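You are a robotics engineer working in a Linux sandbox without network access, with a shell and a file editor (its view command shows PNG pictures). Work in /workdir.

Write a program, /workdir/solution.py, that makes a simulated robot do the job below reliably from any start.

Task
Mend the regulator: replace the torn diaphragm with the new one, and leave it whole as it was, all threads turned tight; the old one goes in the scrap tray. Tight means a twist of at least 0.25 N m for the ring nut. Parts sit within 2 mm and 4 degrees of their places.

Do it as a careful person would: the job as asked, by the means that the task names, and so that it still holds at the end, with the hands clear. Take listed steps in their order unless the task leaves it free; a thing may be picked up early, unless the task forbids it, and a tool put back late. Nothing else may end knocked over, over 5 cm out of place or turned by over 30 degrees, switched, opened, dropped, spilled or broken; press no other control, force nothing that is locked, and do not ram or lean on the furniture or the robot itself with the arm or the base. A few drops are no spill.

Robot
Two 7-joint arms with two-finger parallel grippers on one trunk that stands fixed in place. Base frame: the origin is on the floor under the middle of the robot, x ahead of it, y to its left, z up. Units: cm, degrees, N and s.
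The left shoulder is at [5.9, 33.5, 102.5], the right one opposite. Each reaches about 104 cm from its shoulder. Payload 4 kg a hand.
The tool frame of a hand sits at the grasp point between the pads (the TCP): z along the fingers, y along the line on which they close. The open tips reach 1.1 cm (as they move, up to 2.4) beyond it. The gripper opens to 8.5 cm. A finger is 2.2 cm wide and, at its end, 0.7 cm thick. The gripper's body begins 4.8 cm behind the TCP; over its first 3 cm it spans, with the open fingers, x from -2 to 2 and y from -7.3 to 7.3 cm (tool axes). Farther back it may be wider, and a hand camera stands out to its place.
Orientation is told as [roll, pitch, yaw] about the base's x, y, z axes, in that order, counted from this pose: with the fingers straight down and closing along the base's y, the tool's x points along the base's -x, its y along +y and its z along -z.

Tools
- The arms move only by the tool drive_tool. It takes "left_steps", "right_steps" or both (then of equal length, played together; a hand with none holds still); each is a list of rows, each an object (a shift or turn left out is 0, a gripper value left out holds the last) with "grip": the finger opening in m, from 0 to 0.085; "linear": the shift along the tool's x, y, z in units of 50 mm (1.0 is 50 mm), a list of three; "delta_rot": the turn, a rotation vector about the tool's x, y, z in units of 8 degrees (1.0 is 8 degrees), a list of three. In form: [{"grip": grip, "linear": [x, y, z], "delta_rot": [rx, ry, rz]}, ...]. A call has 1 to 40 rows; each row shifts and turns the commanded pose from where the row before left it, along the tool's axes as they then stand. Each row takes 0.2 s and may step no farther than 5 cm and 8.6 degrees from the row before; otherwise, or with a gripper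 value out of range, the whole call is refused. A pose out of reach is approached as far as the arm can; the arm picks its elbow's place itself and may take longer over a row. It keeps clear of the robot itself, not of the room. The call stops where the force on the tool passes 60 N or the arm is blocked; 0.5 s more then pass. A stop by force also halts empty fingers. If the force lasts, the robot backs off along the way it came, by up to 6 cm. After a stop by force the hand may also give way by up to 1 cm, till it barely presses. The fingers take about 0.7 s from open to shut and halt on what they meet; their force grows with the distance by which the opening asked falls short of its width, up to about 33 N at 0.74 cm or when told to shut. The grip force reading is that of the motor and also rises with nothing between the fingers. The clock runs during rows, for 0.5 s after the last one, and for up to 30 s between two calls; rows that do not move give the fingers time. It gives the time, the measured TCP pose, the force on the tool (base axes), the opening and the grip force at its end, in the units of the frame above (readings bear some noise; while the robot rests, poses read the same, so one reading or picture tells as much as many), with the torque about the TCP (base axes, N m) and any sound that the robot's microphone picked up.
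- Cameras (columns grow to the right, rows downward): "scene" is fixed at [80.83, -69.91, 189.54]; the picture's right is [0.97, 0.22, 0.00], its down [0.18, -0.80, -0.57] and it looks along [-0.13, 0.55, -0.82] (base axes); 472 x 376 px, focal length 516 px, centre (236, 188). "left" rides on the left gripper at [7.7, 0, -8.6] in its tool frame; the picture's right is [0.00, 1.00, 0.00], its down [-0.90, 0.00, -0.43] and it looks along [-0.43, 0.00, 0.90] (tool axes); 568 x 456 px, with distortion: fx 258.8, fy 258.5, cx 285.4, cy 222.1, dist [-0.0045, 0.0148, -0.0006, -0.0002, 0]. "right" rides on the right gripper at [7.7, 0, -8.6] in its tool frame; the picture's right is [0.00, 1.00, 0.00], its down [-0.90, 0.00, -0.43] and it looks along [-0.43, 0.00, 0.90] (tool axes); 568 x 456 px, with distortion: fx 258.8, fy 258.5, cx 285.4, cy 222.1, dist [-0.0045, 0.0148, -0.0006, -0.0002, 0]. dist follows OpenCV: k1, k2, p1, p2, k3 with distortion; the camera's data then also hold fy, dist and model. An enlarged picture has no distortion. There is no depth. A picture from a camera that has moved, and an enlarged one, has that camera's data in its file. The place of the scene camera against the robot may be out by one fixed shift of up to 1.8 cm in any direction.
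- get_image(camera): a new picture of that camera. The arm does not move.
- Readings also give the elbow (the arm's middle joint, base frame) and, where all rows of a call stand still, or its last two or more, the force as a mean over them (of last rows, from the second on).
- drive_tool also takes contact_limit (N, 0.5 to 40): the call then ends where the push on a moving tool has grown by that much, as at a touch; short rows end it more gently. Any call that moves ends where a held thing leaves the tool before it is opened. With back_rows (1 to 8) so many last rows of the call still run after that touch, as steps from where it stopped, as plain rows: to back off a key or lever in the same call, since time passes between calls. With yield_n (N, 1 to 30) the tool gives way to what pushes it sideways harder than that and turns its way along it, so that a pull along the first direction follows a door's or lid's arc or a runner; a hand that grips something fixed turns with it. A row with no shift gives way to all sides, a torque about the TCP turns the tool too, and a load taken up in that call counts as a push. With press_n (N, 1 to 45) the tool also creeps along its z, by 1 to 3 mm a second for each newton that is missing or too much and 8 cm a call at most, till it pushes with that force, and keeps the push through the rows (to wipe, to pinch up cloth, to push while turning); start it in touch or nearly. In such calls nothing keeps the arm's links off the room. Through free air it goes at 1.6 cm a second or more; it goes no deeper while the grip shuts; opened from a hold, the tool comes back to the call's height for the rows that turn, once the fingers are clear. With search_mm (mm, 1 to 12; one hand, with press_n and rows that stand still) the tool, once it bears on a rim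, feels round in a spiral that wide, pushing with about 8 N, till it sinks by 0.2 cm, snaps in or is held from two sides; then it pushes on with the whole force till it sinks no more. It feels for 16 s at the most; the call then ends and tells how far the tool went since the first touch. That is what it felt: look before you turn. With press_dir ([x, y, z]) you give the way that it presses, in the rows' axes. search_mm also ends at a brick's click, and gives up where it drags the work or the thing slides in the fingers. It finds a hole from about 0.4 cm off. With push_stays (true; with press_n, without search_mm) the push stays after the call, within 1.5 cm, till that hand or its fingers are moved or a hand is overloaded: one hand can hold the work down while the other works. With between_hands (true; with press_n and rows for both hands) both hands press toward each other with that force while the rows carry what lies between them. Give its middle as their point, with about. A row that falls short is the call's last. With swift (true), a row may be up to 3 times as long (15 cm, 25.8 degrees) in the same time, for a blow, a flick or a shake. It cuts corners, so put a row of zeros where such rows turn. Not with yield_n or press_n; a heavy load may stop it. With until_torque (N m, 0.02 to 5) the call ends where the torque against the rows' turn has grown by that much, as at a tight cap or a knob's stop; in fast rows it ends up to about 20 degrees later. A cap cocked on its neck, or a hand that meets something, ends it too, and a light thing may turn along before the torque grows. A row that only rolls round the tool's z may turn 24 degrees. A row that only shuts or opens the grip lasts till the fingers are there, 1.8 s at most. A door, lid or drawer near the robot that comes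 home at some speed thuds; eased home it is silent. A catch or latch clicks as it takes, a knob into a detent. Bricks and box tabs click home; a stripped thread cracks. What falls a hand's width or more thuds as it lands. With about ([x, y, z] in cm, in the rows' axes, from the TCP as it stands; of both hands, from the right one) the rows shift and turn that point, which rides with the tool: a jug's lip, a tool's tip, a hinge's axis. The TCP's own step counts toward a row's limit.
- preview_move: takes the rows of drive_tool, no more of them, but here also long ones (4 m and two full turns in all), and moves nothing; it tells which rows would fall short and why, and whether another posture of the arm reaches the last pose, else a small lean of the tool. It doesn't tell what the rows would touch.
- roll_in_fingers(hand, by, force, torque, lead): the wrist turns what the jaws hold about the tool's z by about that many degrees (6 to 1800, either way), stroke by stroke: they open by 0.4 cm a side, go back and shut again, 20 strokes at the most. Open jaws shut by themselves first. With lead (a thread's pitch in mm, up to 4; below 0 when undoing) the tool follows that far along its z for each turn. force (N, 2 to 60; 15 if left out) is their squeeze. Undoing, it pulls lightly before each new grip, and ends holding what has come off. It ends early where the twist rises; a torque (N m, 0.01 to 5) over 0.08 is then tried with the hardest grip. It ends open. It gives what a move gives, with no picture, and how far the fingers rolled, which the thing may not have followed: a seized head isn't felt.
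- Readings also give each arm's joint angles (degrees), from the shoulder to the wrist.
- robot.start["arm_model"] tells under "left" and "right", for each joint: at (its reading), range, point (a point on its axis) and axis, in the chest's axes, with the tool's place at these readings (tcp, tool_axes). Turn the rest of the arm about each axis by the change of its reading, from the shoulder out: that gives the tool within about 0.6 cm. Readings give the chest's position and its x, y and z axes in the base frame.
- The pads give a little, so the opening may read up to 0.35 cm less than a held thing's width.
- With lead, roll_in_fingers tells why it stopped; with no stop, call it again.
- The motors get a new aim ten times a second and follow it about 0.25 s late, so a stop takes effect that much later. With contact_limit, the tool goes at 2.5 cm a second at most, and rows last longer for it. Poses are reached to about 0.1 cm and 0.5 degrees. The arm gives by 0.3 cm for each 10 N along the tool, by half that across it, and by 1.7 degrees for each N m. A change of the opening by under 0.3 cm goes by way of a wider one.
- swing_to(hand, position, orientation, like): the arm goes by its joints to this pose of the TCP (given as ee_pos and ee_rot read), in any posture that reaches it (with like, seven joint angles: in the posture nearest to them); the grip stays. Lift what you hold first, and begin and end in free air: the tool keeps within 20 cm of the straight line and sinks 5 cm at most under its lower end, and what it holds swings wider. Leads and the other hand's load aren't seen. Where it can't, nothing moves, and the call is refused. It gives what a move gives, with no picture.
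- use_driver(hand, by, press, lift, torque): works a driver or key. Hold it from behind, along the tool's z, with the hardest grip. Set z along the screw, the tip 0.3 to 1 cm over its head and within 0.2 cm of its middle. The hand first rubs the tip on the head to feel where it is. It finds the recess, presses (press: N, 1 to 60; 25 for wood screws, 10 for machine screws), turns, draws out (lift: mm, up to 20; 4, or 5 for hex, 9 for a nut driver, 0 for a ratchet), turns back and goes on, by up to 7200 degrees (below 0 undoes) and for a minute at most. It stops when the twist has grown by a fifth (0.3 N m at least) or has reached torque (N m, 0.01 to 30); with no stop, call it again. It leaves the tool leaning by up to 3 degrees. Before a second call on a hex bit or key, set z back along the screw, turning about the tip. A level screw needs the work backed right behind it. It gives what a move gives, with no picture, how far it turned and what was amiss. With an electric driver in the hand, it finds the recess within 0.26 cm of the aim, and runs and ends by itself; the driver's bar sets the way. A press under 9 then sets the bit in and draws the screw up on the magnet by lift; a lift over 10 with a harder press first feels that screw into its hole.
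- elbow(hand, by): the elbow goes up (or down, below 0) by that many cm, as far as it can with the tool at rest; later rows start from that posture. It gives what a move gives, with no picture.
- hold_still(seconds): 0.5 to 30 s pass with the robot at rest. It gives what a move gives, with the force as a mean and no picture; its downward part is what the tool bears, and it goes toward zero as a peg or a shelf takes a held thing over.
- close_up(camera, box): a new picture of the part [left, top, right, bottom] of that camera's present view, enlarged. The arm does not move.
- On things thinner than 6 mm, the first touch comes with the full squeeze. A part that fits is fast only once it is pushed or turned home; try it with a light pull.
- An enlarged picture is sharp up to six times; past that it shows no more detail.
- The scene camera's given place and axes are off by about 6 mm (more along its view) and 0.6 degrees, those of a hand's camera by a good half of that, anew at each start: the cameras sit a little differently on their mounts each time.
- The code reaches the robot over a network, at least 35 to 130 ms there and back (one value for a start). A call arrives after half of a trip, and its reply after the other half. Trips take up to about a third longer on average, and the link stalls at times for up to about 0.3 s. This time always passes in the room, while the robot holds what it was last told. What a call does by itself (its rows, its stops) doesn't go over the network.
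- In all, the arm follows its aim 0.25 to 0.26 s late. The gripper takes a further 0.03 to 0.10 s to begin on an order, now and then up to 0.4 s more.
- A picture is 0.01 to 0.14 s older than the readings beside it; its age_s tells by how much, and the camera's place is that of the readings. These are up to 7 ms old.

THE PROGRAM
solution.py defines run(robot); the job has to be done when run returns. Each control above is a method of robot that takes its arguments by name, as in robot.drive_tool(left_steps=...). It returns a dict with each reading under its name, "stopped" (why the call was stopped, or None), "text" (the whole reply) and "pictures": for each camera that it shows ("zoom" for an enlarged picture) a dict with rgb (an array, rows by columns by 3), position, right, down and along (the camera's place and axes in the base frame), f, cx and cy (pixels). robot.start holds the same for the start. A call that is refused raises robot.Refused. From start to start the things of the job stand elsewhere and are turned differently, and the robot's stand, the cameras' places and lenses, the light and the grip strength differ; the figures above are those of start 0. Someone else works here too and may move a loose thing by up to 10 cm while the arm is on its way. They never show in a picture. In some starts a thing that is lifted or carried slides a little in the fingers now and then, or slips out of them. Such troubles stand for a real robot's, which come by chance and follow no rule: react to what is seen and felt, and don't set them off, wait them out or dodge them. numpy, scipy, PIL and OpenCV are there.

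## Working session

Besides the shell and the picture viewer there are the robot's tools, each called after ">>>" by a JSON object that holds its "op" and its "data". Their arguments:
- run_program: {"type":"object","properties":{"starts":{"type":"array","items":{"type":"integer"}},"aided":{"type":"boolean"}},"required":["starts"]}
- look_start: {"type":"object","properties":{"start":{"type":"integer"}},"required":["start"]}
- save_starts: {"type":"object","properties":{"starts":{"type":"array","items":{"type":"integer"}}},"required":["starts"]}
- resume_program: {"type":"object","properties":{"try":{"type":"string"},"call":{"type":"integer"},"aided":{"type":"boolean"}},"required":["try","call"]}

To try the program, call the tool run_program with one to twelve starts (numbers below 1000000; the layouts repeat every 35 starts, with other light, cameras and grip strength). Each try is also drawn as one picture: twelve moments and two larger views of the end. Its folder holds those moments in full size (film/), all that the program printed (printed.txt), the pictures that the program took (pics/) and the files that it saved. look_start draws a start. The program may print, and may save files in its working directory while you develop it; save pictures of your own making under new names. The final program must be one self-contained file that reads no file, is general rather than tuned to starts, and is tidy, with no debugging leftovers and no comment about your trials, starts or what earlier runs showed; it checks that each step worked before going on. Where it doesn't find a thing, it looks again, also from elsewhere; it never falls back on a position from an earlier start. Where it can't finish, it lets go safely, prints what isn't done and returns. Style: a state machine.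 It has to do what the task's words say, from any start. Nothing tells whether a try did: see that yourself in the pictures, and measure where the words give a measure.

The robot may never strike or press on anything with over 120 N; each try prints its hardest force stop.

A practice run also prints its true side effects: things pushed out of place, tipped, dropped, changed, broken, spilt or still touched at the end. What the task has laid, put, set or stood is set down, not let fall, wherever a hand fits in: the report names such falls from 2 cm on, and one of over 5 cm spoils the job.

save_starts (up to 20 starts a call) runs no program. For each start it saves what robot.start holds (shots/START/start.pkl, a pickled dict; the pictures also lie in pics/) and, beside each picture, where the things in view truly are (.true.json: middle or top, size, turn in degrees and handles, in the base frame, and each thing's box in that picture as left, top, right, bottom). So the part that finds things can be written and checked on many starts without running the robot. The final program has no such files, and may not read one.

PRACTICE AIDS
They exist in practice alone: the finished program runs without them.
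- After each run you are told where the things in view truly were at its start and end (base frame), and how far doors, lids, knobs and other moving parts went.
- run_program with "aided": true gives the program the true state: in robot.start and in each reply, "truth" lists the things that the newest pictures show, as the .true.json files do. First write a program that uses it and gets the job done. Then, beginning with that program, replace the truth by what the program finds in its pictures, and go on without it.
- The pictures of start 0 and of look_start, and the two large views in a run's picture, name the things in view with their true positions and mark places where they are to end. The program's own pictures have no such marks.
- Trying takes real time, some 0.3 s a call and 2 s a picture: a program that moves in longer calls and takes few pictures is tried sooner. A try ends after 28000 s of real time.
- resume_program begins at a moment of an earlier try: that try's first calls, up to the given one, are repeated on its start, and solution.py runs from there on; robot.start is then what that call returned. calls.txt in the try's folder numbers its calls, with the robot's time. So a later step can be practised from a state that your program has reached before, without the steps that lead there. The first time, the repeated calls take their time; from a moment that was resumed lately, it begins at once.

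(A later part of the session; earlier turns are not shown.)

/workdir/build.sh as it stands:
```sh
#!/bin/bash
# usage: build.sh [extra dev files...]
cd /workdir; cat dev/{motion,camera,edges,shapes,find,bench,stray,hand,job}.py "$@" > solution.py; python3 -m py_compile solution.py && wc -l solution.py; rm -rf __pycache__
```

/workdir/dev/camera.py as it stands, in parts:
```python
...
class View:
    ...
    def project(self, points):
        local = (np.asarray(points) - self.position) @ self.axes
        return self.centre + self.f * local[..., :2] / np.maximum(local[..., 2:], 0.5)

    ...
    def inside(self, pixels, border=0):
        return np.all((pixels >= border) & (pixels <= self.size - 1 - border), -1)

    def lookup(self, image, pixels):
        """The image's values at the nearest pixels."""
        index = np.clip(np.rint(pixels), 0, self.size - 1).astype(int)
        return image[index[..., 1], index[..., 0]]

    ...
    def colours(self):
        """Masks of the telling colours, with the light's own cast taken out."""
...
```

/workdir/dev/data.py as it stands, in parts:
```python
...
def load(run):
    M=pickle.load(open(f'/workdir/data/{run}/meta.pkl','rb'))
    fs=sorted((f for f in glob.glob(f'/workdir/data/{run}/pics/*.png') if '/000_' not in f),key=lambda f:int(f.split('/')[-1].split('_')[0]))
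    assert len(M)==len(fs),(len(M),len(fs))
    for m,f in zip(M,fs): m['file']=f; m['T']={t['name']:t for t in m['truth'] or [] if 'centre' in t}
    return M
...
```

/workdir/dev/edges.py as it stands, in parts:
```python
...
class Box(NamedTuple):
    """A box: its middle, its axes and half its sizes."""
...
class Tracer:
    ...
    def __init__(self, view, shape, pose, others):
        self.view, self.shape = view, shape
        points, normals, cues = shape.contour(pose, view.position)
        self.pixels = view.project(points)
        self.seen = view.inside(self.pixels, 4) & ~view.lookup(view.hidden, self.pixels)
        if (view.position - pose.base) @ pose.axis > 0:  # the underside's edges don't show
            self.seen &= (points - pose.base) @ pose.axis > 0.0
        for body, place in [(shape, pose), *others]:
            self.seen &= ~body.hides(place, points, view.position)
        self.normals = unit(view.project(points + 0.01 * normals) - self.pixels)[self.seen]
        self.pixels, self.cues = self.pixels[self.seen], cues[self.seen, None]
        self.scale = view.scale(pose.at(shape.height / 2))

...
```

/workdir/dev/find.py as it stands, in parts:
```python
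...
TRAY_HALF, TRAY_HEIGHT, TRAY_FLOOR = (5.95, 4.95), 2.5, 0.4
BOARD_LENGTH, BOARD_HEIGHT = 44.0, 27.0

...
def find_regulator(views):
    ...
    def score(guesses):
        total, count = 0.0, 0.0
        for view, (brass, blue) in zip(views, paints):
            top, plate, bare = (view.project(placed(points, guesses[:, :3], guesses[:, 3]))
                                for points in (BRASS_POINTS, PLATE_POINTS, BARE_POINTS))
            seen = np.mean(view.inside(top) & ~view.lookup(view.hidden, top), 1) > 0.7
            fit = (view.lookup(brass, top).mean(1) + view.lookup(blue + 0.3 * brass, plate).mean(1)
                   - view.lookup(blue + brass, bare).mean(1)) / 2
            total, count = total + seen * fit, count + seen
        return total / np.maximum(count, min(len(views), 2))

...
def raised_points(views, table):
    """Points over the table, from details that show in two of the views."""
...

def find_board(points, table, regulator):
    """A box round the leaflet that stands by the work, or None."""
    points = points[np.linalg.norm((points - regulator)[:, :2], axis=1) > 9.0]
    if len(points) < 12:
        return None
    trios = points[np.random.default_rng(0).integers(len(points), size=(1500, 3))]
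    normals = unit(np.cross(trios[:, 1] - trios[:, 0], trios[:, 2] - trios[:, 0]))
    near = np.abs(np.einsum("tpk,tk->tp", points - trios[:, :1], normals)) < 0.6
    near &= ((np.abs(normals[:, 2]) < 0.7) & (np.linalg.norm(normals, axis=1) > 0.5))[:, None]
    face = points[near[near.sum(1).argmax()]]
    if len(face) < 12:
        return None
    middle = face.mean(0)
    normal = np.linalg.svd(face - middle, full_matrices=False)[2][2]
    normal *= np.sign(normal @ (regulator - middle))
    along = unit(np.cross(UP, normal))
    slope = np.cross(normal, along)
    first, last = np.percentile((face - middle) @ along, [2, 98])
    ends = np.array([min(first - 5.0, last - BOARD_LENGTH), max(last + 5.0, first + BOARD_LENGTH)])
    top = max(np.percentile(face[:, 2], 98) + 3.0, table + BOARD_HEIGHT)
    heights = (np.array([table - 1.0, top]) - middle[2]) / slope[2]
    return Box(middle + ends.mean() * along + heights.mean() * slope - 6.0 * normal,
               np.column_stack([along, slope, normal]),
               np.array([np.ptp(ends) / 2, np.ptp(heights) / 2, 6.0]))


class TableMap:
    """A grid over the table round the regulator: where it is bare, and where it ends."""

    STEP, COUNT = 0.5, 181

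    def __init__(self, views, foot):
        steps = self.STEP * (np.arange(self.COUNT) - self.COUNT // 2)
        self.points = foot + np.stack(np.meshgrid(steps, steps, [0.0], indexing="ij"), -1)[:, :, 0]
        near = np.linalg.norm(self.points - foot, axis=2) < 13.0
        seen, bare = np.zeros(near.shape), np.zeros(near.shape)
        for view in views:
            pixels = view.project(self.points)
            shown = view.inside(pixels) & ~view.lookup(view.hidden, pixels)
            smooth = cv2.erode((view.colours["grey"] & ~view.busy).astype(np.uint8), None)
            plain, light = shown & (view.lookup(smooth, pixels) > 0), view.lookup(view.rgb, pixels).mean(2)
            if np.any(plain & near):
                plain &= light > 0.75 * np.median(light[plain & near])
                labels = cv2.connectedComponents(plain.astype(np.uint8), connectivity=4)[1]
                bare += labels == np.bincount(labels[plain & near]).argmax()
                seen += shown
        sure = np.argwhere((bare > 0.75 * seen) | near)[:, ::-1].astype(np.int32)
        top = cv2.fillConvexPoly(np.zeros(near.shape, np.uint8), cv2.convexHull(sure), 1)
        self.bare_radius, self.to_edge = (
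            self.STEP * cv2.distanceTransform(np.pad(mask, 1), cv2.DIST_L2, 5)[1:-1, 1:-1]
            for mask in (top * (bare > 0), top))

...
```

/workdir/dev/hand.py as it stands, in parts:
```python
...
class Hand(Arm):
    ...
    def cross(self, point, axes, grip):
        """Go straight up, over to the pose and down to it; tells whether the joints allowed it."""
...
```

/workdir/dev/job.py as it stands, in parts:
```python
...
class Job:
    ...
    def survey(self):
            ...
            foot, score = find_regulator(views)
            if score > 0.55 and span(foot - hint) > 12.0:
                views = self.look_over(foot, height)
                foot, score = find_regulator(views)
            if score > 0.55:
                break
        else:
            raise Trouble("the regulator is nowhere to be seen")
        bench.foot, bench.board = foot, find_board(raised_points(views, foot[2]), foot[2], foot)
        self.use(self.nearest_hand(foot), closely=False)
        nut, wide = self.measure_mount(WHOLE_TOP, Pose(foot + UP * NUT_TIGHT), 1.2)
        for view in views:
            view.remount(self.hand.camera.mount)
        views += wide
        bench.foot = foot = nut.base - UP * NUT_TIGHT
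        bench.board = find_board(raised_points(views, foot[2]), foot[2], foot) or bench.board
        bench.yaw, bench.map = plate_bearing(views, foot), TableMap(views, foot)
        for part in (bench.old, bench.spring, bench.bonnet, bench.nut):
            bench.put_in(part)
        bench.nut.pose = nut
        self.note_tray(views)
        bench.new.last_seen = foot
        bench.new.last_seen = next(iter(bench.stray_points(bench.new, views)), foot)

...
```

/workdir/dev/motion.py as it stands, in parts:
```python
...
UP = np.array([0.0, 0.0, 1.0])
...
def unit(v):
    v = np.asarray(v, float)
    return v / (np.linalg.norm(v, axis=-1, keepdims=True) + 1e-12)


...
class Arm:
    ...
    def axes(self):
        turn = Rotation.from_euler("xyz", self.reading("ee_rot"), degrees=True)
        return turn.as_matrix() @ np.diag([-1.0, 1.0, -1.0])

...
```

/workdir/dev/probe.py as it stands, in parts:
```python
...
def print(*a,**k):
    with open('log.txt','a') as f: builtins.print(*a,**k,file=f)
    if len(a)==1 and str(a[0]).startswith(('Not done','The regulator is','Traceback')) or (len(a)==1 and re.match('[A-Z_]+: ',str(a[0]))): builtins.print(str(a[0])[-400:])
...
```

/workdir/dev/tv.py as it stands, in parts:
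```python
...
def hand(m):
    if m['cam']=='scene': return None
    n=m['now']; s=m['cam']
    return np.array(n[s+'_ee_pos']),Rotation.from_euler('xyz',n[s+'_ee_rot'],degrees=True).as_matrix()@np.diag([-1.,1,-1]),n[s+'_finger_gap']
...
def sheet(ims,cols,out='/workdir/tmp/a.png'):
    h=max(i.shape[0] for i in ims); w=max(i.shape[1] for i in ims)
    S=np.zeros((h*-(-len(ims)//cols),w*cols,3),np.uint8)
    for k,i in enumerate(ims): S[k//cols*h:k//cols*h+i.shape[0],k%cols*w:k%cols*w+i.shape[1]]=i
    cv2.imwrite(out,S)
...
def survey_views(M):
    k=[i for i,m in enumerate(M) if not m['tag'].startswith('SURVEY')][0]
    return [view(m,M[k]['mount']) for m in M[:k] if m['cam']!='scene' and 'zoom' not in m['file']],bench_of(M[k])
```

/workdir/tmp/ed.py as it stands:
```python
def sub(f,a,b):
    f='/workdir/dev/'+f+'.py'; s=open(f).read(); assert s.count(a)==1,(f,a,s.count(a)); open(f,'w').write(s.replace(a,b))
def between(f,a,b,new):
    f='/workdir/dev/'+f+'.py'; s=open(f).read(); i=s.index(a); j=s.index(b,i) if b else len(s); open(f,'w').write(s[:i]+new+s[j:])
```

View /workdir/tmp/a.png

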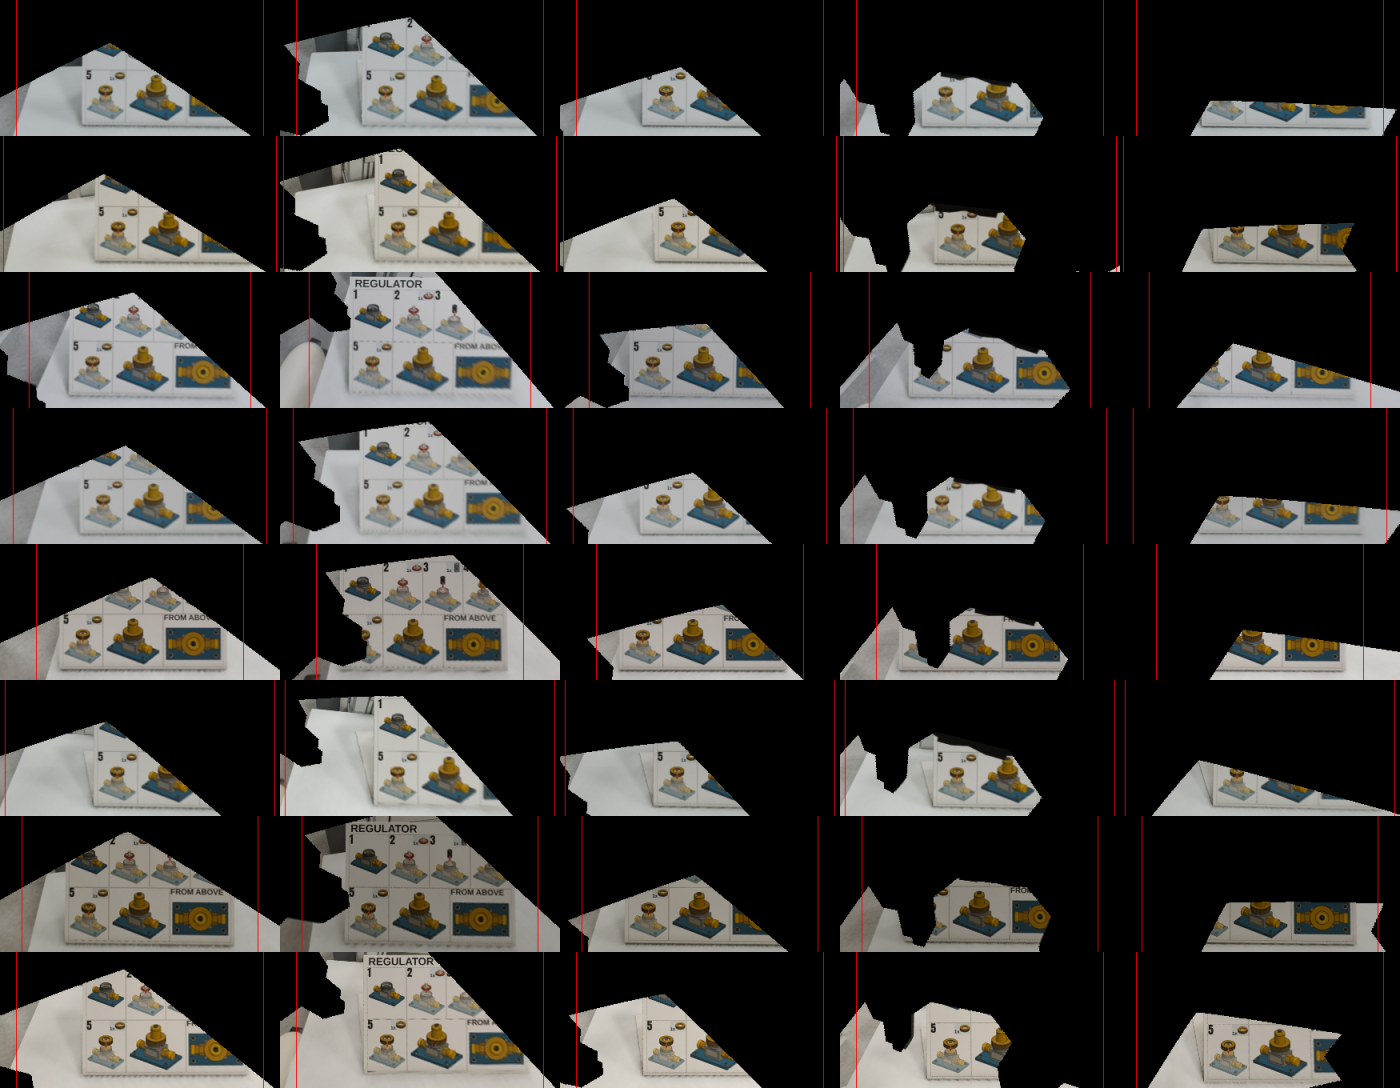

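```bash
cd /workdir/tmp && grep -n "find_board\|raised_points\|BOARD_" ../dev/*.py *.py | cut -c1-140; cat > e.py <<'E'
from ed import *
sub('find','BOARD_LENGTH, BOARD_HEIGHT = 44.0, 27.0','BOARD_LENGTH, BOARD_HEIGHT = 42.0, 27.0')
between('find','def find_board(','class TableMap:','''def board_ends(views, foot, along, slope, first, last):
    """How far the leaflet may reach either way from a point at its foot, to judge by its print."""
    steps = np.arange(min(first, last - BOARD_LENGTH), max(last, first + BOARD_LENGTH), 0.5)
    cells = foot + steps[:, None, None] * along + np.arange(2.0, 12.0, 0.5)[:, None] * slope
    votes = 0
    for view in views:
        pixels = view.project(cells)
        coloured = view.lookup(view.colours["brass"] | view.colours["blue"], pixels)
        votes += view.shows(pixels) * np.where(coloured, 1, -1)
    printed = steps[np.sum(votes > 0, 1) >= 3]
    first, last = printed.min(initial=first), printed.max(initial=last)
    return np.array([min(first - 1.5, last - BOARD_LENGTH), max(last + 1.5, first + BOARD_LENGTH)])


def find_board(views, regulator):
    """A box round the leaflet that stands by the work, or None."""
    table = regulator[2]
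    points = raised_points(views, table)
    points = points[np.linalg.norm((points - regulator)[:, :2], axis=1) > 9.0]
    if len(points) < 12:
        return None
    trios = points[np.random.default_rng(0).integers(len(points), size=(1500, 3))]
    normals = unit(np.cross(trios[:, 1] - trios[:, 0], trios[:, 2] - trios[:, 0]))
    near = np.abs(np.einsum("tpk,tk->tp", points - trios[:, :1], normals)) < 0.6
    near &= ((np.abs(normals[:, 2]) < 0.7) & (np.linalg.norm(normals, axis=1) > 0.5))[:, None]
    face = points[near[near.sum(1).argmax()]]
    if len(face) < 12:
        return None
    middle = face.mean(0)
    normal = np.linalg.svd(face - middle, full_matrices=False)[2][2]
    normal *= np.sign(normal @ (regulator - middle))
    along = unit(np.cross(UP, normal))
    slope = np.cross(normal, along)
    foot = middle + slope * (table - middle[2]) / slope[2]
    ends = board_ends(views, foot, along, slope, *np.percentile((face - foot) @ along, [2, 98]))
    heights = np.array([-1.0, max(np.percentile(face[:, 2], 98) + 3.0 - table, BOARD_HEIGHT)]) / slope[2]
    return Box(foot + ends.mean() * along + heights.mean() * slope - 6.0 * normal,
               np.column_stack([along, slope, normal]),
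               np.array([np.ptp(ends) / 2, np.ptp(heights) / 2, 6.0]))


''')
sub('camera','    def lookup(self, image, pixels):','''    def shows(self, pixels, border=0):
        """Which of the pixels are in the picture and clear of the hand."""
        return self.inside(pixels, border) & ~self.lookup(self.hidden, pixels)

    def lookup(self, image, pixels):''')
sub('edges','view.inside(self.pixels, 4) & ~view.lookup(view.hidden, self.pixels)','view.shows(self.pixels, 4)')
sub('find','np.mean(view.inside(top) & ~view.lookup(view.hidden, top), 1)','np.mean(view.shows(top), 1)')
sub('find','view.inside(pixels) & ~view.lookup(view.hidden, pixels)','view.shows(pixels)')
sub('job','foot, find_board(raised_points(views, foot[2]), foot[2], foot)','foot, find_board(views, foot)')
sub('job','find_board(raised_points(views, foot[2]), foot[2], foot) or','find_board(views, foot) or')
E
python3 e.py; cd ..; export OMP_NUM_THREADS=1; cat > tmp/t30.py <<'E'
exec(open('/workdir/dev/off.py').read())
ims=[]
for run in sys.argv[1:]:
    M=load(run); V,b=survey_views(M); B=find_board(V,b.foot); print(run,'%.1f -> %.1f'%(2*b.board.half[0],2*B.half[0]),end='; ')
    mid=B.middle+6*B.axes[:,2]; u=np.arange(-35,35,.2); w=np.arange(7,-17,-.2)
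    P=mid+u[None,:,None]*B.axes[:,0]+w[:,None,None]*B.axes[:,1]; S=0;N=0
    for v in V:
        px=v.project(P).astype(np.float32); im=cv2.remap(v.rgb[:,:,::-1],px,None,cv2.INTER_LINEAR); ok=v.shows(px)[...,None]; S=S+im*ok*1.; N=N+ok
    im=(S/np.maximum(N,1)).astype(np.uint8)
    for s in(-1,1): x=int((35+s*B.half[0])*5); im[:,min(x,349)]=(0,0,255)
    ims.append(im)
sheet(ims,4)
E
python3 tmp/t30.py $(cd data; ls -d 034* 036*)
```

```text
../dev/find.py:8:BOARD_LENGTH, BOARD_HEIGHT = 44.0, 27.0
../dev/find.py:139:def raised_points(views, table):
../dev/find.py:162:def find_board(points, table, regulator):
../dev/find.py:180:    ends = np.array([min(first - 5.0, last - BOARD_LENGTH), max(last + 5.0, first + BOARD_LENGTH)])
../dev/find.py:181:    top = max(np.percentile(face[:, 2], 98) + 3.0, table + BOARD_HEIGHT)
../dev/job.py:221:            height = max(self.hands[0].free_height - 4.0, hint[2] + BOARD_HEIGHT + 5.0)
../dev/job.py:231:        bench.foot, bench.board = foot, find_board(raised_points(views, foot[2]), foot[2], foot)
../dev/job.py:238:        bench.board = find_board(raised_points(views, foot[2]), foot[2], foot) or bench.board
fallback1.py:633:BOARD_LENGTH, BOARD_HEIGHT = 44.0, 27.0
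fallback1.py:764:def raised_points(views, table):
fallback1.py:787:def find_board(points, table, regulator):
fallback1.py:805:    ends = np.array([min(first - 5.0, last - BOARD_LENGTH), max(last + 5.0, first + BOARD_LENGTH)])
fallback1.py:806:    top = max(np.percentile(face[:, 2], 98) + 3.0, table + BOARD_HEIGHT)
fallback1.py:1654:            height = max(self.hands[0].start_height, hint[2] + BOARD_HEIGHT + 5.0)
fallback1.py:1664:        bench.foot, bench.board = foot, find_board(raised_points(views, foot[2]), foot[2], foot)
fallback1.py:1671:        bench.board = find_board(raised_points(views, foot[2]), foot[2], foot) or bench.board
t23.py:8:    b=Bench(); b.foot=p.base-UP*5.4; b.board=find_board(raised_points(V,b.table),b.table,b.foot); b.yaw,b.map=plate_bearing(V,b.foo
v1_with_probe.py:632:BOARD_LENGTH, BOARD_HEIGHT = 44.0, 27.0
v1_with_probe.py:763:def raised_points(views, table):
v1_with_probe.py:786:def find_board(points, table, regulator):
v1_with_probe.py:804:    ends = np.array([min(first - 5.0, last - BOARD_LENGTH), max(last + 5.0, first + BOARD_LENGTH)])
v1_with_probe.py:805:    top = max(np.percentile(face[:, 2], 98) + 3.0, table + BOARD_HEIGHT)
v1_with_probe.py:1618:            height = max(self.hands[0].start_height, hint[2] + BOARD_HEIGHT + 5.0)
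v1_with_probe.py:1628:        bench.foot, bench.board = foot, find_board(raised_points(views, foot[2]), foot[2], foot)
v1_with_probe.py:1635:        bench.board = find_board(raised_points(views, foot[2]), foot[2], foot) or bench.board
034_start35 56.9 -> 44.8; 034_start36 60.3 -> 44.1; 034_start37 57.9 -> 45.3; 034_start38 69.0 -> 60.9; 034_start39 61.1 -> 45.1; 034_start40 59.7 -> 45.5; Traceback (most recent call last):
  File "/workdir/tmp/t30.py", line 4, in <module>
    M=load(run); V,b=survey_views(M); B=find_board(V,b.foot); print(run,'%.1f -> %.1f'%(2*b.board.half[0],2*B.half[0]),end='; ')
                     ~~~~~~~~~~~~^^^
  File "<string>", line 64, in survey_views
IndexError: list index out of range
```

View /workdir/tmp/a.png

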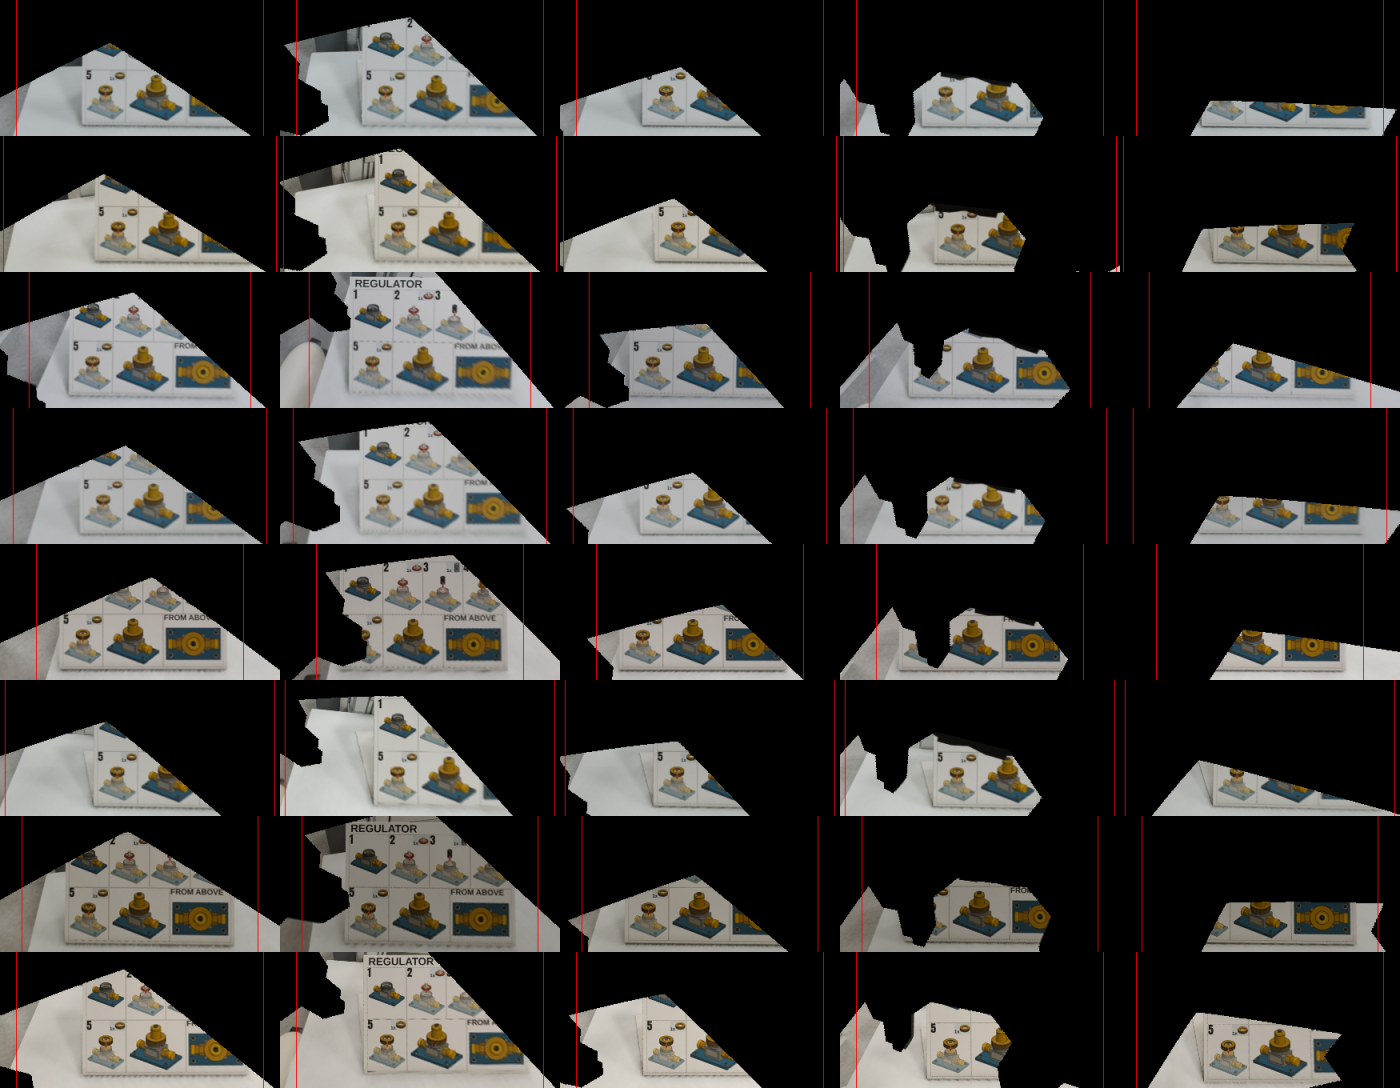

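```bash
cd /workdir; export OMP_NUM_THREADS=1; python3 tmp/t30.py $(cd data; ls -d 034* 036* | grep -v start41)
```

```text
034_start35 56.9 -> 44.8; 034_start36 60.3 -> 44.1; 034_start37 57.9 -> 45.3; 034_start38 69.0 -> 60.9; 034_start39 61.1 -> 45.1; 034_start40 59.7 -> 45.5; 034_start42 59.8 -> 45.3; 034_start43 61.9 -> 45.3; 034_start44 59.6 -> 45.8; 036_start45 61.7 -> 45.3; 036_start46 68.0 -> 51.4; 036_start47 55.4 -> 45.0; 036_start48 63.3 -> 45.3; 036_start49 51.8 -> 45.7; 036_start50 67.5 -> 55.9; 036_start51 59.2 -> 47.0; 036_start52 61.7 -> 44.7; 036_start53 65.1 -> 45.4; 036_start54 67.3 -> 48.3; 
```

View /workdir/tmp/a.png

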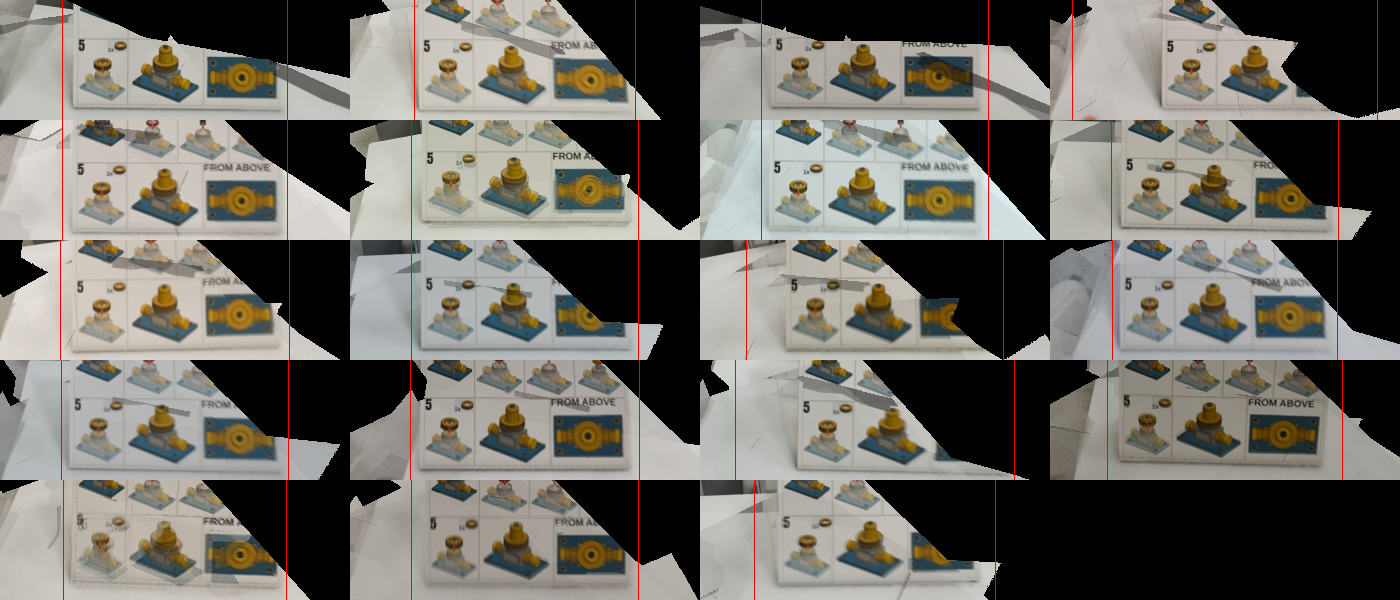

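```bash
cd /workdir/tmp && cat > e.py <<'E'
from ed import *
sub('find','''    printed = steps[np.sum(votes > 0, 1) >= 3]
    first, last = printed.min(initial=first), printed.max(initial=last)
    return np.array([min(first - 1.5, last - BOARD_LENGTH), max(last + 1.5, first + BOARD_LENGTH)])
''','''    printed, blank = steps[np.sum(votes > 0, 1) >= 3], steps[np.sum(votes < 0, 1) >= 12]
    first, last = printed.min(initial=first), printed.max(initial=last)
    unseen = max(BOARD_LENGTH - (last - first), 1.5)
    margins = [min(unseen, 6.0) if np.sum(np.abs(blank - beyond) < 4.0) > 13 else unseen
               for beyond in (first - 4.5, last + 4.5)]
    return np.array([first - margins[0], last + margins[1]])
''')
E
python3 e.py; cd ..; export OMP_NUM_THREADS=1; python3 tmp/t30.py $(cd data; ls -d 034* 036* 037*| grep -v start41)
```

```text
034_start35 56.9 -> 44.8; 034_start36 60.3 -> 44.1; 034_start37 57.9 -> 45.3; 034_start38 69.0 -> 48.0; 034_start39 61.1 -> 45.1; 034_start40 59.7 -> 45.5; 034_start42 59.8 -> 45.3; 034_start43 61.9 -> 45.3; 034_start44 59.6 -> 45.8; 036_start45 61.7 -> 45.3; 036_start46 68.0 -> 48.0; 036_start47 55.4 -> 45.0; 036_start48 63.3 -> 45.3; 036_start49 51.8 -> 45.7; 036_start50 67.5 -> 48.0; 036_start51 59.2 -> 47.0; 036_start52 61.7 -> 44.7; 036_start53 65.1 -> 45.4; 036_start54 67.3 -> 48.0; 037_start0 61.7 -> 45.5; 037_start1 65.6 -> 46.0; 037_start12 60.5 -> 45.8; 037_start14 51.6 -> 46.7; 037_start15 68.2 -> 48.0; 037_start16 61.0 -> 45.0; 037_start17 65.6 -> 46.3; 037_start3 69.6 -> 47.1; 
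```

View /workdir/tmp/a.png

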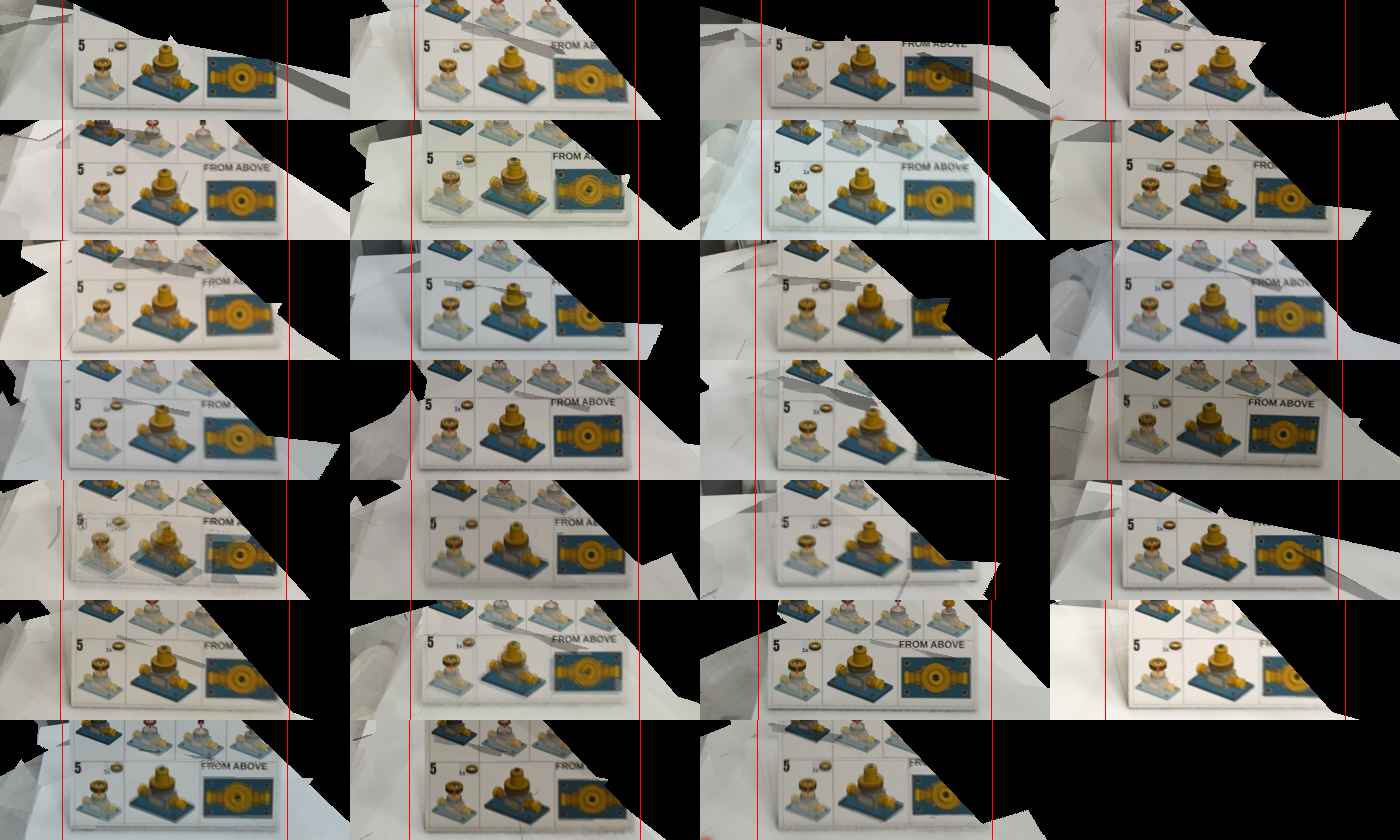

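```bash
cd /workdir && ./build.sh dev/probe.py
```

```text
2235 solution.py
```

>>> {"op": "run_program", "data": {"starts": [70,71,72,73,74,75,76,77,78,79,51,41], "aided": true}}

```text
start 70: the program ran to its end; ended at 476 s after 277 calls; force stops 0; side effects: none; picture: runs/038_start70/film.png
truly, at the start (base frame, cm): diaphragm middle [64.0, 6.0, 75.1], turned -63.0 degrees; bonnet middle [57.3, -2.1, 82.3], turned -45.0 degrees; ring nut middle [57.3, -2.1, 80.2], turned -45.0 degrees; scrap tray top [74.4, -18.2, 74.4], turned -59.0 degrees; scrap tray middle [74.4, -18.2, 75.2], turned -59.0 degrees
truly, at the end (base frame, cm): diaphragm middle [57.3, -2.1, 80.7], turned -63.0 degrees; bonnet middle [57.3, -2.1, 82.3], turned -45.0 degrees; ring nut middle [57.3, -2.1, 80.2], turned -39.0 degrees; torn diaphragm middle [74.3, -18.2, 75.5], turned -45.0 degrees; scrap tray top [74.4, -18.2, 74.4], turned -59.0 degrees
truly, parts that move: brown kit box inner wall turns from 90 (shut) to 0 (open) degrees: 0 at the start, 0 to 0 on the way, 0 at the end; brown kit box wall top turns from 90 (shut) to 0 (open) degrees: -0 at the start, -0 to -0 on the way, -0 at the end; brown kit box front wall turns from 90 (shut) to 0 (open) degrees: -0 at the start, -0 to -0 on the way, -0 at the end
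The regulator is mended.

start 71: the program ran to its end; ended at 443 s after 248 calls; force stops 0; side effects: none; picture: runs/038_start71/film.png
truly, at the start (base frame, cm): diaphragm middle [61.1, 32.2, 75.1], turned -88.0 degrees; bonnet middle [47.0, 44.0, 82.3], turned 0.0 degrees; ring nut middle [47.0, 44.0, 80.2], turned 0.0 degrees; scrap tray top [70.6, 49.5, 74.4], turned 21.0 degrees; regulator leaflet middle [62.0, 72.3, 87.3], turned 14.0 degrees; scrap tray middle [70.6, 49.5, 75.2], turned 21.0 degrees
truly, at the end (base frame, cm): bonnet middle [47.0, 44.0, 82.3], turned 2.0 degrees; ring nut middle [47.0, 44.0, 80.2], turned 174.0 degrees; torn diaphragm middle [70.7, 49.3, 75.5], turned 0.0 degrees; scrap tray top [70.6, 49.5, 74.4], turned 21.0 degrees
truly, parts that move: brown kit box inner wall turns from 90 (shut) to 0 (open) degrees: 0 at the start, 0 to 0 on the way, 0 at the end; brown kit box wall top turns from 90 (shut) to 0 (open) degrees: -0 at the start, -0 to -0 on the way, -0 at the end; brown kit box front wall turns from 90 (shut) to 0 (open) degrees: -0 at the start, -0 to -0 on the way, -0 at the end
The regulator is mended.

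start 72: the program ran to its end; ended at 423 s after 249 calls; force stops 0; side effects: none; picture: runs/038_start72/film.png
truly, at the start (base frame, cm): diaphragm middle [67.4, -20.6, 75.1], turned 65.0 degrees; bonnet middle [57.3, -2.1, 82.3], turned -45.0 degrees; ring nut middle [57.3, -2.1, 80.2], turned -45.0 degrees; scrap tray top [88.1, -20.4, 74.4], turned -30.0 degrees
truly, at the end (base frame, cm): diaphragm middle [57.3, -2.1, 80.7], turned 64.0 degrees; bonnet middle [57.2, -2.1, 82.3], turned -46.0 degrees; ring nut middle [57.3, -2.1, 80.2], turned -37.0 degrees; torn diaphragm middle [88.0, -20.4, 75.5], turned -59.0 degrees; scrap tray top [88.2, -20.4, 74.4], turned -30.0 degrees
truly, parts that move: brown kit box inner wall turns from 90 (shut) to 0 (open) degrees: 0 at the start, 0 to 0 on the way, 0 at the end; brown kit box left front ear turns from 90 (shut) to 0 (open) degrees: -0 at the start, -0 to -0 on the way, -0 at the end; brown kit box right front ear turns from 90 (shut) to 0 (open) degrees: -0 at the start, -0 to -0 on the way, -0 at the end; brown kit box left side turns from 90 (shut) to 0 (open) degrees: 0 at the start, 0 to 0 on the way, 0 at the end; brown kit box wall top turns from 90 (shut) to 0 (open) degrees: -0 at the start, -0 to -0 on the way, -0 at the end; brown kit box front wall turns from 90 (shut) to 0 (open) degrees: -0 at the start, -0 to -0 on the way, -0 at the end
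The regulator is mended.

start 73: the program ran to its end; ended at 714 s after 416 calls; force stops 0; side effects: none; picture: runs/038_start73/film.png
truly, at the start (base frame, cm): diaphragm middle [59.1, 16.6, 75.1], turned -38.0 degrees; bonnet middle [64.3, 5.0, 82.3], turned -45.0 degrees; ring nut middle [64.3, 5.0, 80.2], turned -45.0 degrees; scrap tray top [75.5, -19.1, 74.4], turned 47.0 degrees; scrap tray middle [75.5, -19.1, 75.2], turned 47.0 degrees
truly, at the end (base frame, cm): diaphragm middle [59.1, 16.6, 75.1], turned -38.0 degrees; bonnet middle [66.4, 23.0, 76.4], turned 90.0 degrees; ring nut middle [63.4, -7.1, 74.8], turned -21.0 degrees; torn diaphragm middle [64.4, 4.9, 80.7], turned -46.0 degrees; scrap tray top [75.5, -19.1, 74.4], turned 47.0 degrees
truly, parts that move: brown kit box inner wall turns from 90 (shut) to 0 (open) degrees: 0 at the start, 0 to 0 on the way, 0 at the end; brown kit box wall top turns from 90 (shut) to 0 (open) degrees: -0 at the start, -0 to -0 on the way, -0 at the end; brown kit box right front ear turns from 90 (shut) to 0 (open) degrees: -0 at the start, -0 to -0 on the way, -0 at the end; brown kit box front wall turns from 90 (shut) to 0 (open) degrees: -0 at the start, -0 to -0 on the way, -0 at the end; brown kit box left front ear turns from 90 (shut) to 0 (open) degrees: -0 at the start, -0 to -0 on the way, -0 at the end; brown kit box right side turns from 90 (shut) to 0 (open) degrees: 0 at the start, 0 to 0 on the way, 0 at the end
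LAY_ASIDE: the spring is not in the fingers
SEARCH: the spring is nowhere to be seen
SEARCH: the spring is nowhere to be seen
SEARCH: the spring is nowhere to be seen
Not done: the new diaphragm is not in its place; the spring is not in its place; the bonnet is not in its place; the ring nut is not in its place; the torn diaphragm is not in the scrap tray; the ring nut is not tightened

start 74: the program ran to its end; ended at 526 s after 286 calls; force stops 0; side effects: none; picture: runs/038_start74/film.png
truly, at the start (base frame, cm): diaphragm middle [66.2, -6.8, 75.1], turned 107.0 degrees; bonnet middle [64.3, 5.0, 82.3], turned -45.0 degrees; ring nut middle [64.3, 5.0, 80.2], turned -45.0 degrees; scrap tray top [74.7, -15.2, 74.4], turned -42.0 degrees; scrap tray middle [74.7, -15.2, 75.2], turned -42.0 degrees
truly, at the end (base frame, cm): bonnet middle [64.3, 5.0, 82.3], turned -44.0 degrees; ring nut middle [64.3, 5.0, 80.2], turned -23.0 degrees; torn diaphragm middle [74.7, -15.3, 75.5], turned -45.0 degrees; scrap tray top [74.7, -15.2, 74.4], turned -42.0 degrees
truly, parts that move: brown kit box inner wall turns from 90 (shut) to 0 (open) degrees: 0 at the start, 0 to 0 on the way, 0 at the end; brown kit box wall top turns from 90 (shut) to 0 (open) degrees: -0 at the start, -0 to -0 on the way, -0 at the end
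The regulator is mended.

start 75: the program ran to its end; ended at 544 s after 309 calls; force stops 0; side effects: none; picture: runs/038_start75/film.png
truly, at the start (base frame, cm): diaphragm middle [71.0, -20.5, 75.1], turned -146.0 degrees; bonnet middle [64.3, 5.0, 82.3], turned -45.0 degrees; ring nut middle [64.3, 5.0, 80.2], turned -45.0 degrees; scrap tray top [77.6, -7.6, 74.4], turned -44.0 degrees
truly, at the end (base frame, cm): bonnet middle [64.3, 4.9, 82.3], turned -44.0 degrees; ring nut middle [64.3, 5.0, 80.2], turned -22.0 degrees; torn diaphragm middle [77.7, -7.6, 75.5], turned -45.0 degrees; scrap tray top [77.7, -7.7, 74.4], turned -44.0 degrees
truly, parts that move: brown kit box inner wall turns from 90 (shut) to 0 (open) degrees: 0 at the start, 0 to 0 on the way, 0 at the end; brown kit box wall top turns from 90 (shut) to 0 (open) degrees: -0 at the start, -0 to -0 on the way, -0 at the end; brown kit box right front ear turns from 90 (shut) to 0 (open) degrees: -0 at the start, -0 to -0 on the way, -0 at the end
FIT: the spring is not where it was
The regulator is mended.

start 76: the program ran to its end; ended at 513 s after 300 calls; force stops 0; side effects: none; picture: runs/038_start76/film.png
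truly, at the start (base frame, cm): diaphragm middle [67.0, -15.9, 75.1], turned -137.0 degrees; bonnet middle [64.3, 4.9, 82.3], turned -45.0 degrees; ring nut middle [64.3, 4.9, 80.2], turned -45.0 degrees; scrap tray top [84.7, -8.9, 74.4], turned -98.0 degrees; scrap tray middle [84.7, -8.9, 75.2], turned -98.0 degrees
truly, at the end (base frame, cm): bonnet middle [64.3, 5.0, 82.3], turned -44.0 degrees; ring nut middle [64.3, 4.9, 80.2], turned -21.0 degrees; torn diaphragm middle [84.6, -8.8, 75.5], turned -44.0 degrees; scrap tray top [84.6, -8.8, 74.4], turned -98.0 degrees
truly, parts that move: brown kit box inner wall turns from 90 (shut) to 0 (open) degrees: 0 at the start, 0 to 0 on the way, 0 at the end; brown kit box wall top turns from 90 (shut) to 0 (open) degrees: -0 at the start, -0 to -0 on the way, -0 at the end; brown kit box left front ear turns from 90 (shut) to 0 (open) degrees: -0 at the start, -0 to -0 on the way, -0 at the end; brown kit box front wall turns from 90 (shut) to 0 (open) degrees: -0 at the start, -0 to -0 on the way, -0 at the end
FIT: the bonnet is not where it was
The regulator is mended.

start 77: the program ran to its end; ended at 495 s after 281 calls; force stops 0; side effects: none; picture: runs/038_start77/film.png
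truly, at the start (base frame, cm): diaphragm middle [55.6, -9.6, 75.1], turned 0.0 degrees; bonnet middle [60.8, 1.4, 82.3], turned -45.0 degrees; ring nut middle [60.8, 1.4, 80.2], turned -45.0 degrees; scrap tray top [70.8, -15.8, 74.4], turned -51.0 degrees; scrap tray middle [70.8, -15.8, 75.2], turned -51.0 degrees; regulator leaflet middle [82.1, 5.7, 87.3], turned -36.0 degrees
truly, at the end (base frame, cm): bonnet middle [60.8, 1.4, 82.3], turned -43.0 degrees; ring nut middle [60.8, 1.4, 80.2], turned -36.0 degrees; torn diaphragm middle [70.7, -15.7, 75.5], turned -45.0 degrees; scrap tray top [70.8, -15.8, 74.4], turned -51.0 degrees
truly, parts that move: brown kit box inner wall turns from 90 (shut) to 0 (open) degrees: 0 at the start, 0 to 0 on the way, 0 at the end
The regulator is mended.

start 78: the program ran to its end; ended at 566 s after 319 calls; force stops 0; side effects: none; picture: runs/038_start78/film.png
truly, at the start (base frame, cm): diaphragm middle [69.0, -19.0, 75.1], turned -146.0 degrees; bonnet middle [64.3, 5.0, 82.3], turned -45.0 degrees; ring nut middle [64.3, 5.0, 80.2], turned -45.0 degrees; scrap tray top [77.4, -4.8, 74.4], turned -132.0 degrees
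truly, at the end (base frame, cm): bonnet middle [64.3, 4.9, 82.3], turned -43.0 degrees; ring nut middle [64.3, 5.0, 80.2], turned -24.0 degrees; torn diaphragm middle [77.6, -4.9, 75.5], turned -45.0 degrees; scrap tray top [77.5, -4.9, 74.4], turned -132.0 degrees
truly, parts that move: brown kit box inner wall turns from 90 (shut) to 0 (open) degrees: 0 at the start, 0 to 0 on the way, 0 at the end
FIT: the bonnet is not where it was
The regulator is mended.

start 79: the program ran to its end; ended at 490 s after 289 calls; force stops 0; side effects: none; picture: runs/038_start79/film.png
truly, at the start (base frame, cm): diaphragm middle [71.8, 1.0, 75.1], turned -152.0 degrees; bonnet middle [60.8, 1.4, 82.3], turned -45.0 degrees; ring nut middle [60.8, 1.4, 80.2], turned -45.0 degrees; scrap tray top [74.7, -13.6, 74.4], turned 108.0 degrees; scrap tray middle [74.7, -13.6, 75.2], turned 108.0 degrees
truly, at the end (base frame, cm): bonnet middle [60.8, 1.4, 82.3], turned -105.0 degrees; ring nut middle [60.8, 1.4, 80.2], turned -23.0 degrees; torn diaphragm middle [74.7, -13.7, 75.5], turned -45.0 degrees; scrap tray top [74.7, -13.6, 74.4], turned 108.0 degrees
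truly, parts that move: brown kit box inner wall turns from 90 (shut) to 0 (open) degrees: 0 at the start, 0 to 0 on the way, 0 at the end; brown kit box wall top turns from 90 (shut) to 0 (open) degrees: -0 at the start, -0 to -0 on the way, -0 at the end
The regulator is mended.

start 51: the program ran to its end; ended at 495 s after 281 calls; force stops 0; side effects: none; picture: runs/038_start51/film.png
truly, at the start (base frame, cm): diaphragm middle [62.6, -14.0, 75.1], turned -176.0 degrees; bonnet middle [60.8, 1.4, 82.3], turned -45.0 degrees; ring nut middle [60.8, 1.4, 80.2], turned -45.0 degrees; scrap tray top [73.9, -20.9, 74.4], turned 172.0 degrees
truly, at the end (base frame, cm): bonnet middle [60.8, 1.4, 82.3], turned -44.0 degrees; ring nut middle [60.8, 1.4, 80.2], turned -36.0 degrees; torn diaphragm middle [74.1, -20.9, 75.5], turned -45.0 degrees; scrap tray top [74.0, -20.9, 74.4], turned 172.0 degrees
truly, parts that move: brown kit box inner wall turns from 90 (shut) to 0 (open) degrees: 0 at the start, 0 to 0 on the way, 0 at the end; brown kit box right front ear turns from 90 (shut) to 0 (open) degrees: -0 at the start, -0 to -0 on the way, -0 at the end; brown kit box front wall turns from 90 (shut) to 0 (open) degrees: -0 at the start, -0 to -0 on the way, -0 at the end
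The regulator is mended.

start 41: the program ran to its end; ended at 483 s after 283 calls; force stops 0; side effects: none; picture: runs/038_start41/film.png
truly, at the start (base frame, cm): diaphragm middle [67.0, -15.9, 75.1], turned -137.0 degrees; bonnet middle [64.3, 4.9, 82.3], turned -45.0 degrees; ring nut middle [64.3, 4.9, 80.2], turned -45.0 degrees; scrap tray top [84.7, -8.9, 74.4], turned -98.0 degrees
truly, at the end (base frame, cm): bonnet middle [64.3, 4.9, 82.3], turned -45.0 degrees; ring nut middle [64.3, 4.9, 80.2], turned -23.0 degrees; torn diaphragm middle [84.7, -9.0, 75.5], turned -45.0 degrees; scrap tray top [84.8, -8.9, 74.4], turned -98.0 degrees
truly, parts that move: brown kit box inner wall turns from 90 (shut) to 0 (open) degrees: 0 at the start, 0 to 0 on the way, 0 at the end; brown kit box wall top turns from 90 (shut) to 0 (open) degrees: -0 at the start, -0 to -0 on the way, -0 at the end; brown kit box left front ear turns from 90 (shut) to 0 (open) degrees: -0 at the start, -0 to -0 on the way, -0 at the end; brown kit box front wall turns from 90 (shut) to 0 (open) degrees: -0 at the start, -0 to -0 on the way, -0 at the end
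The regulator is mended.
```

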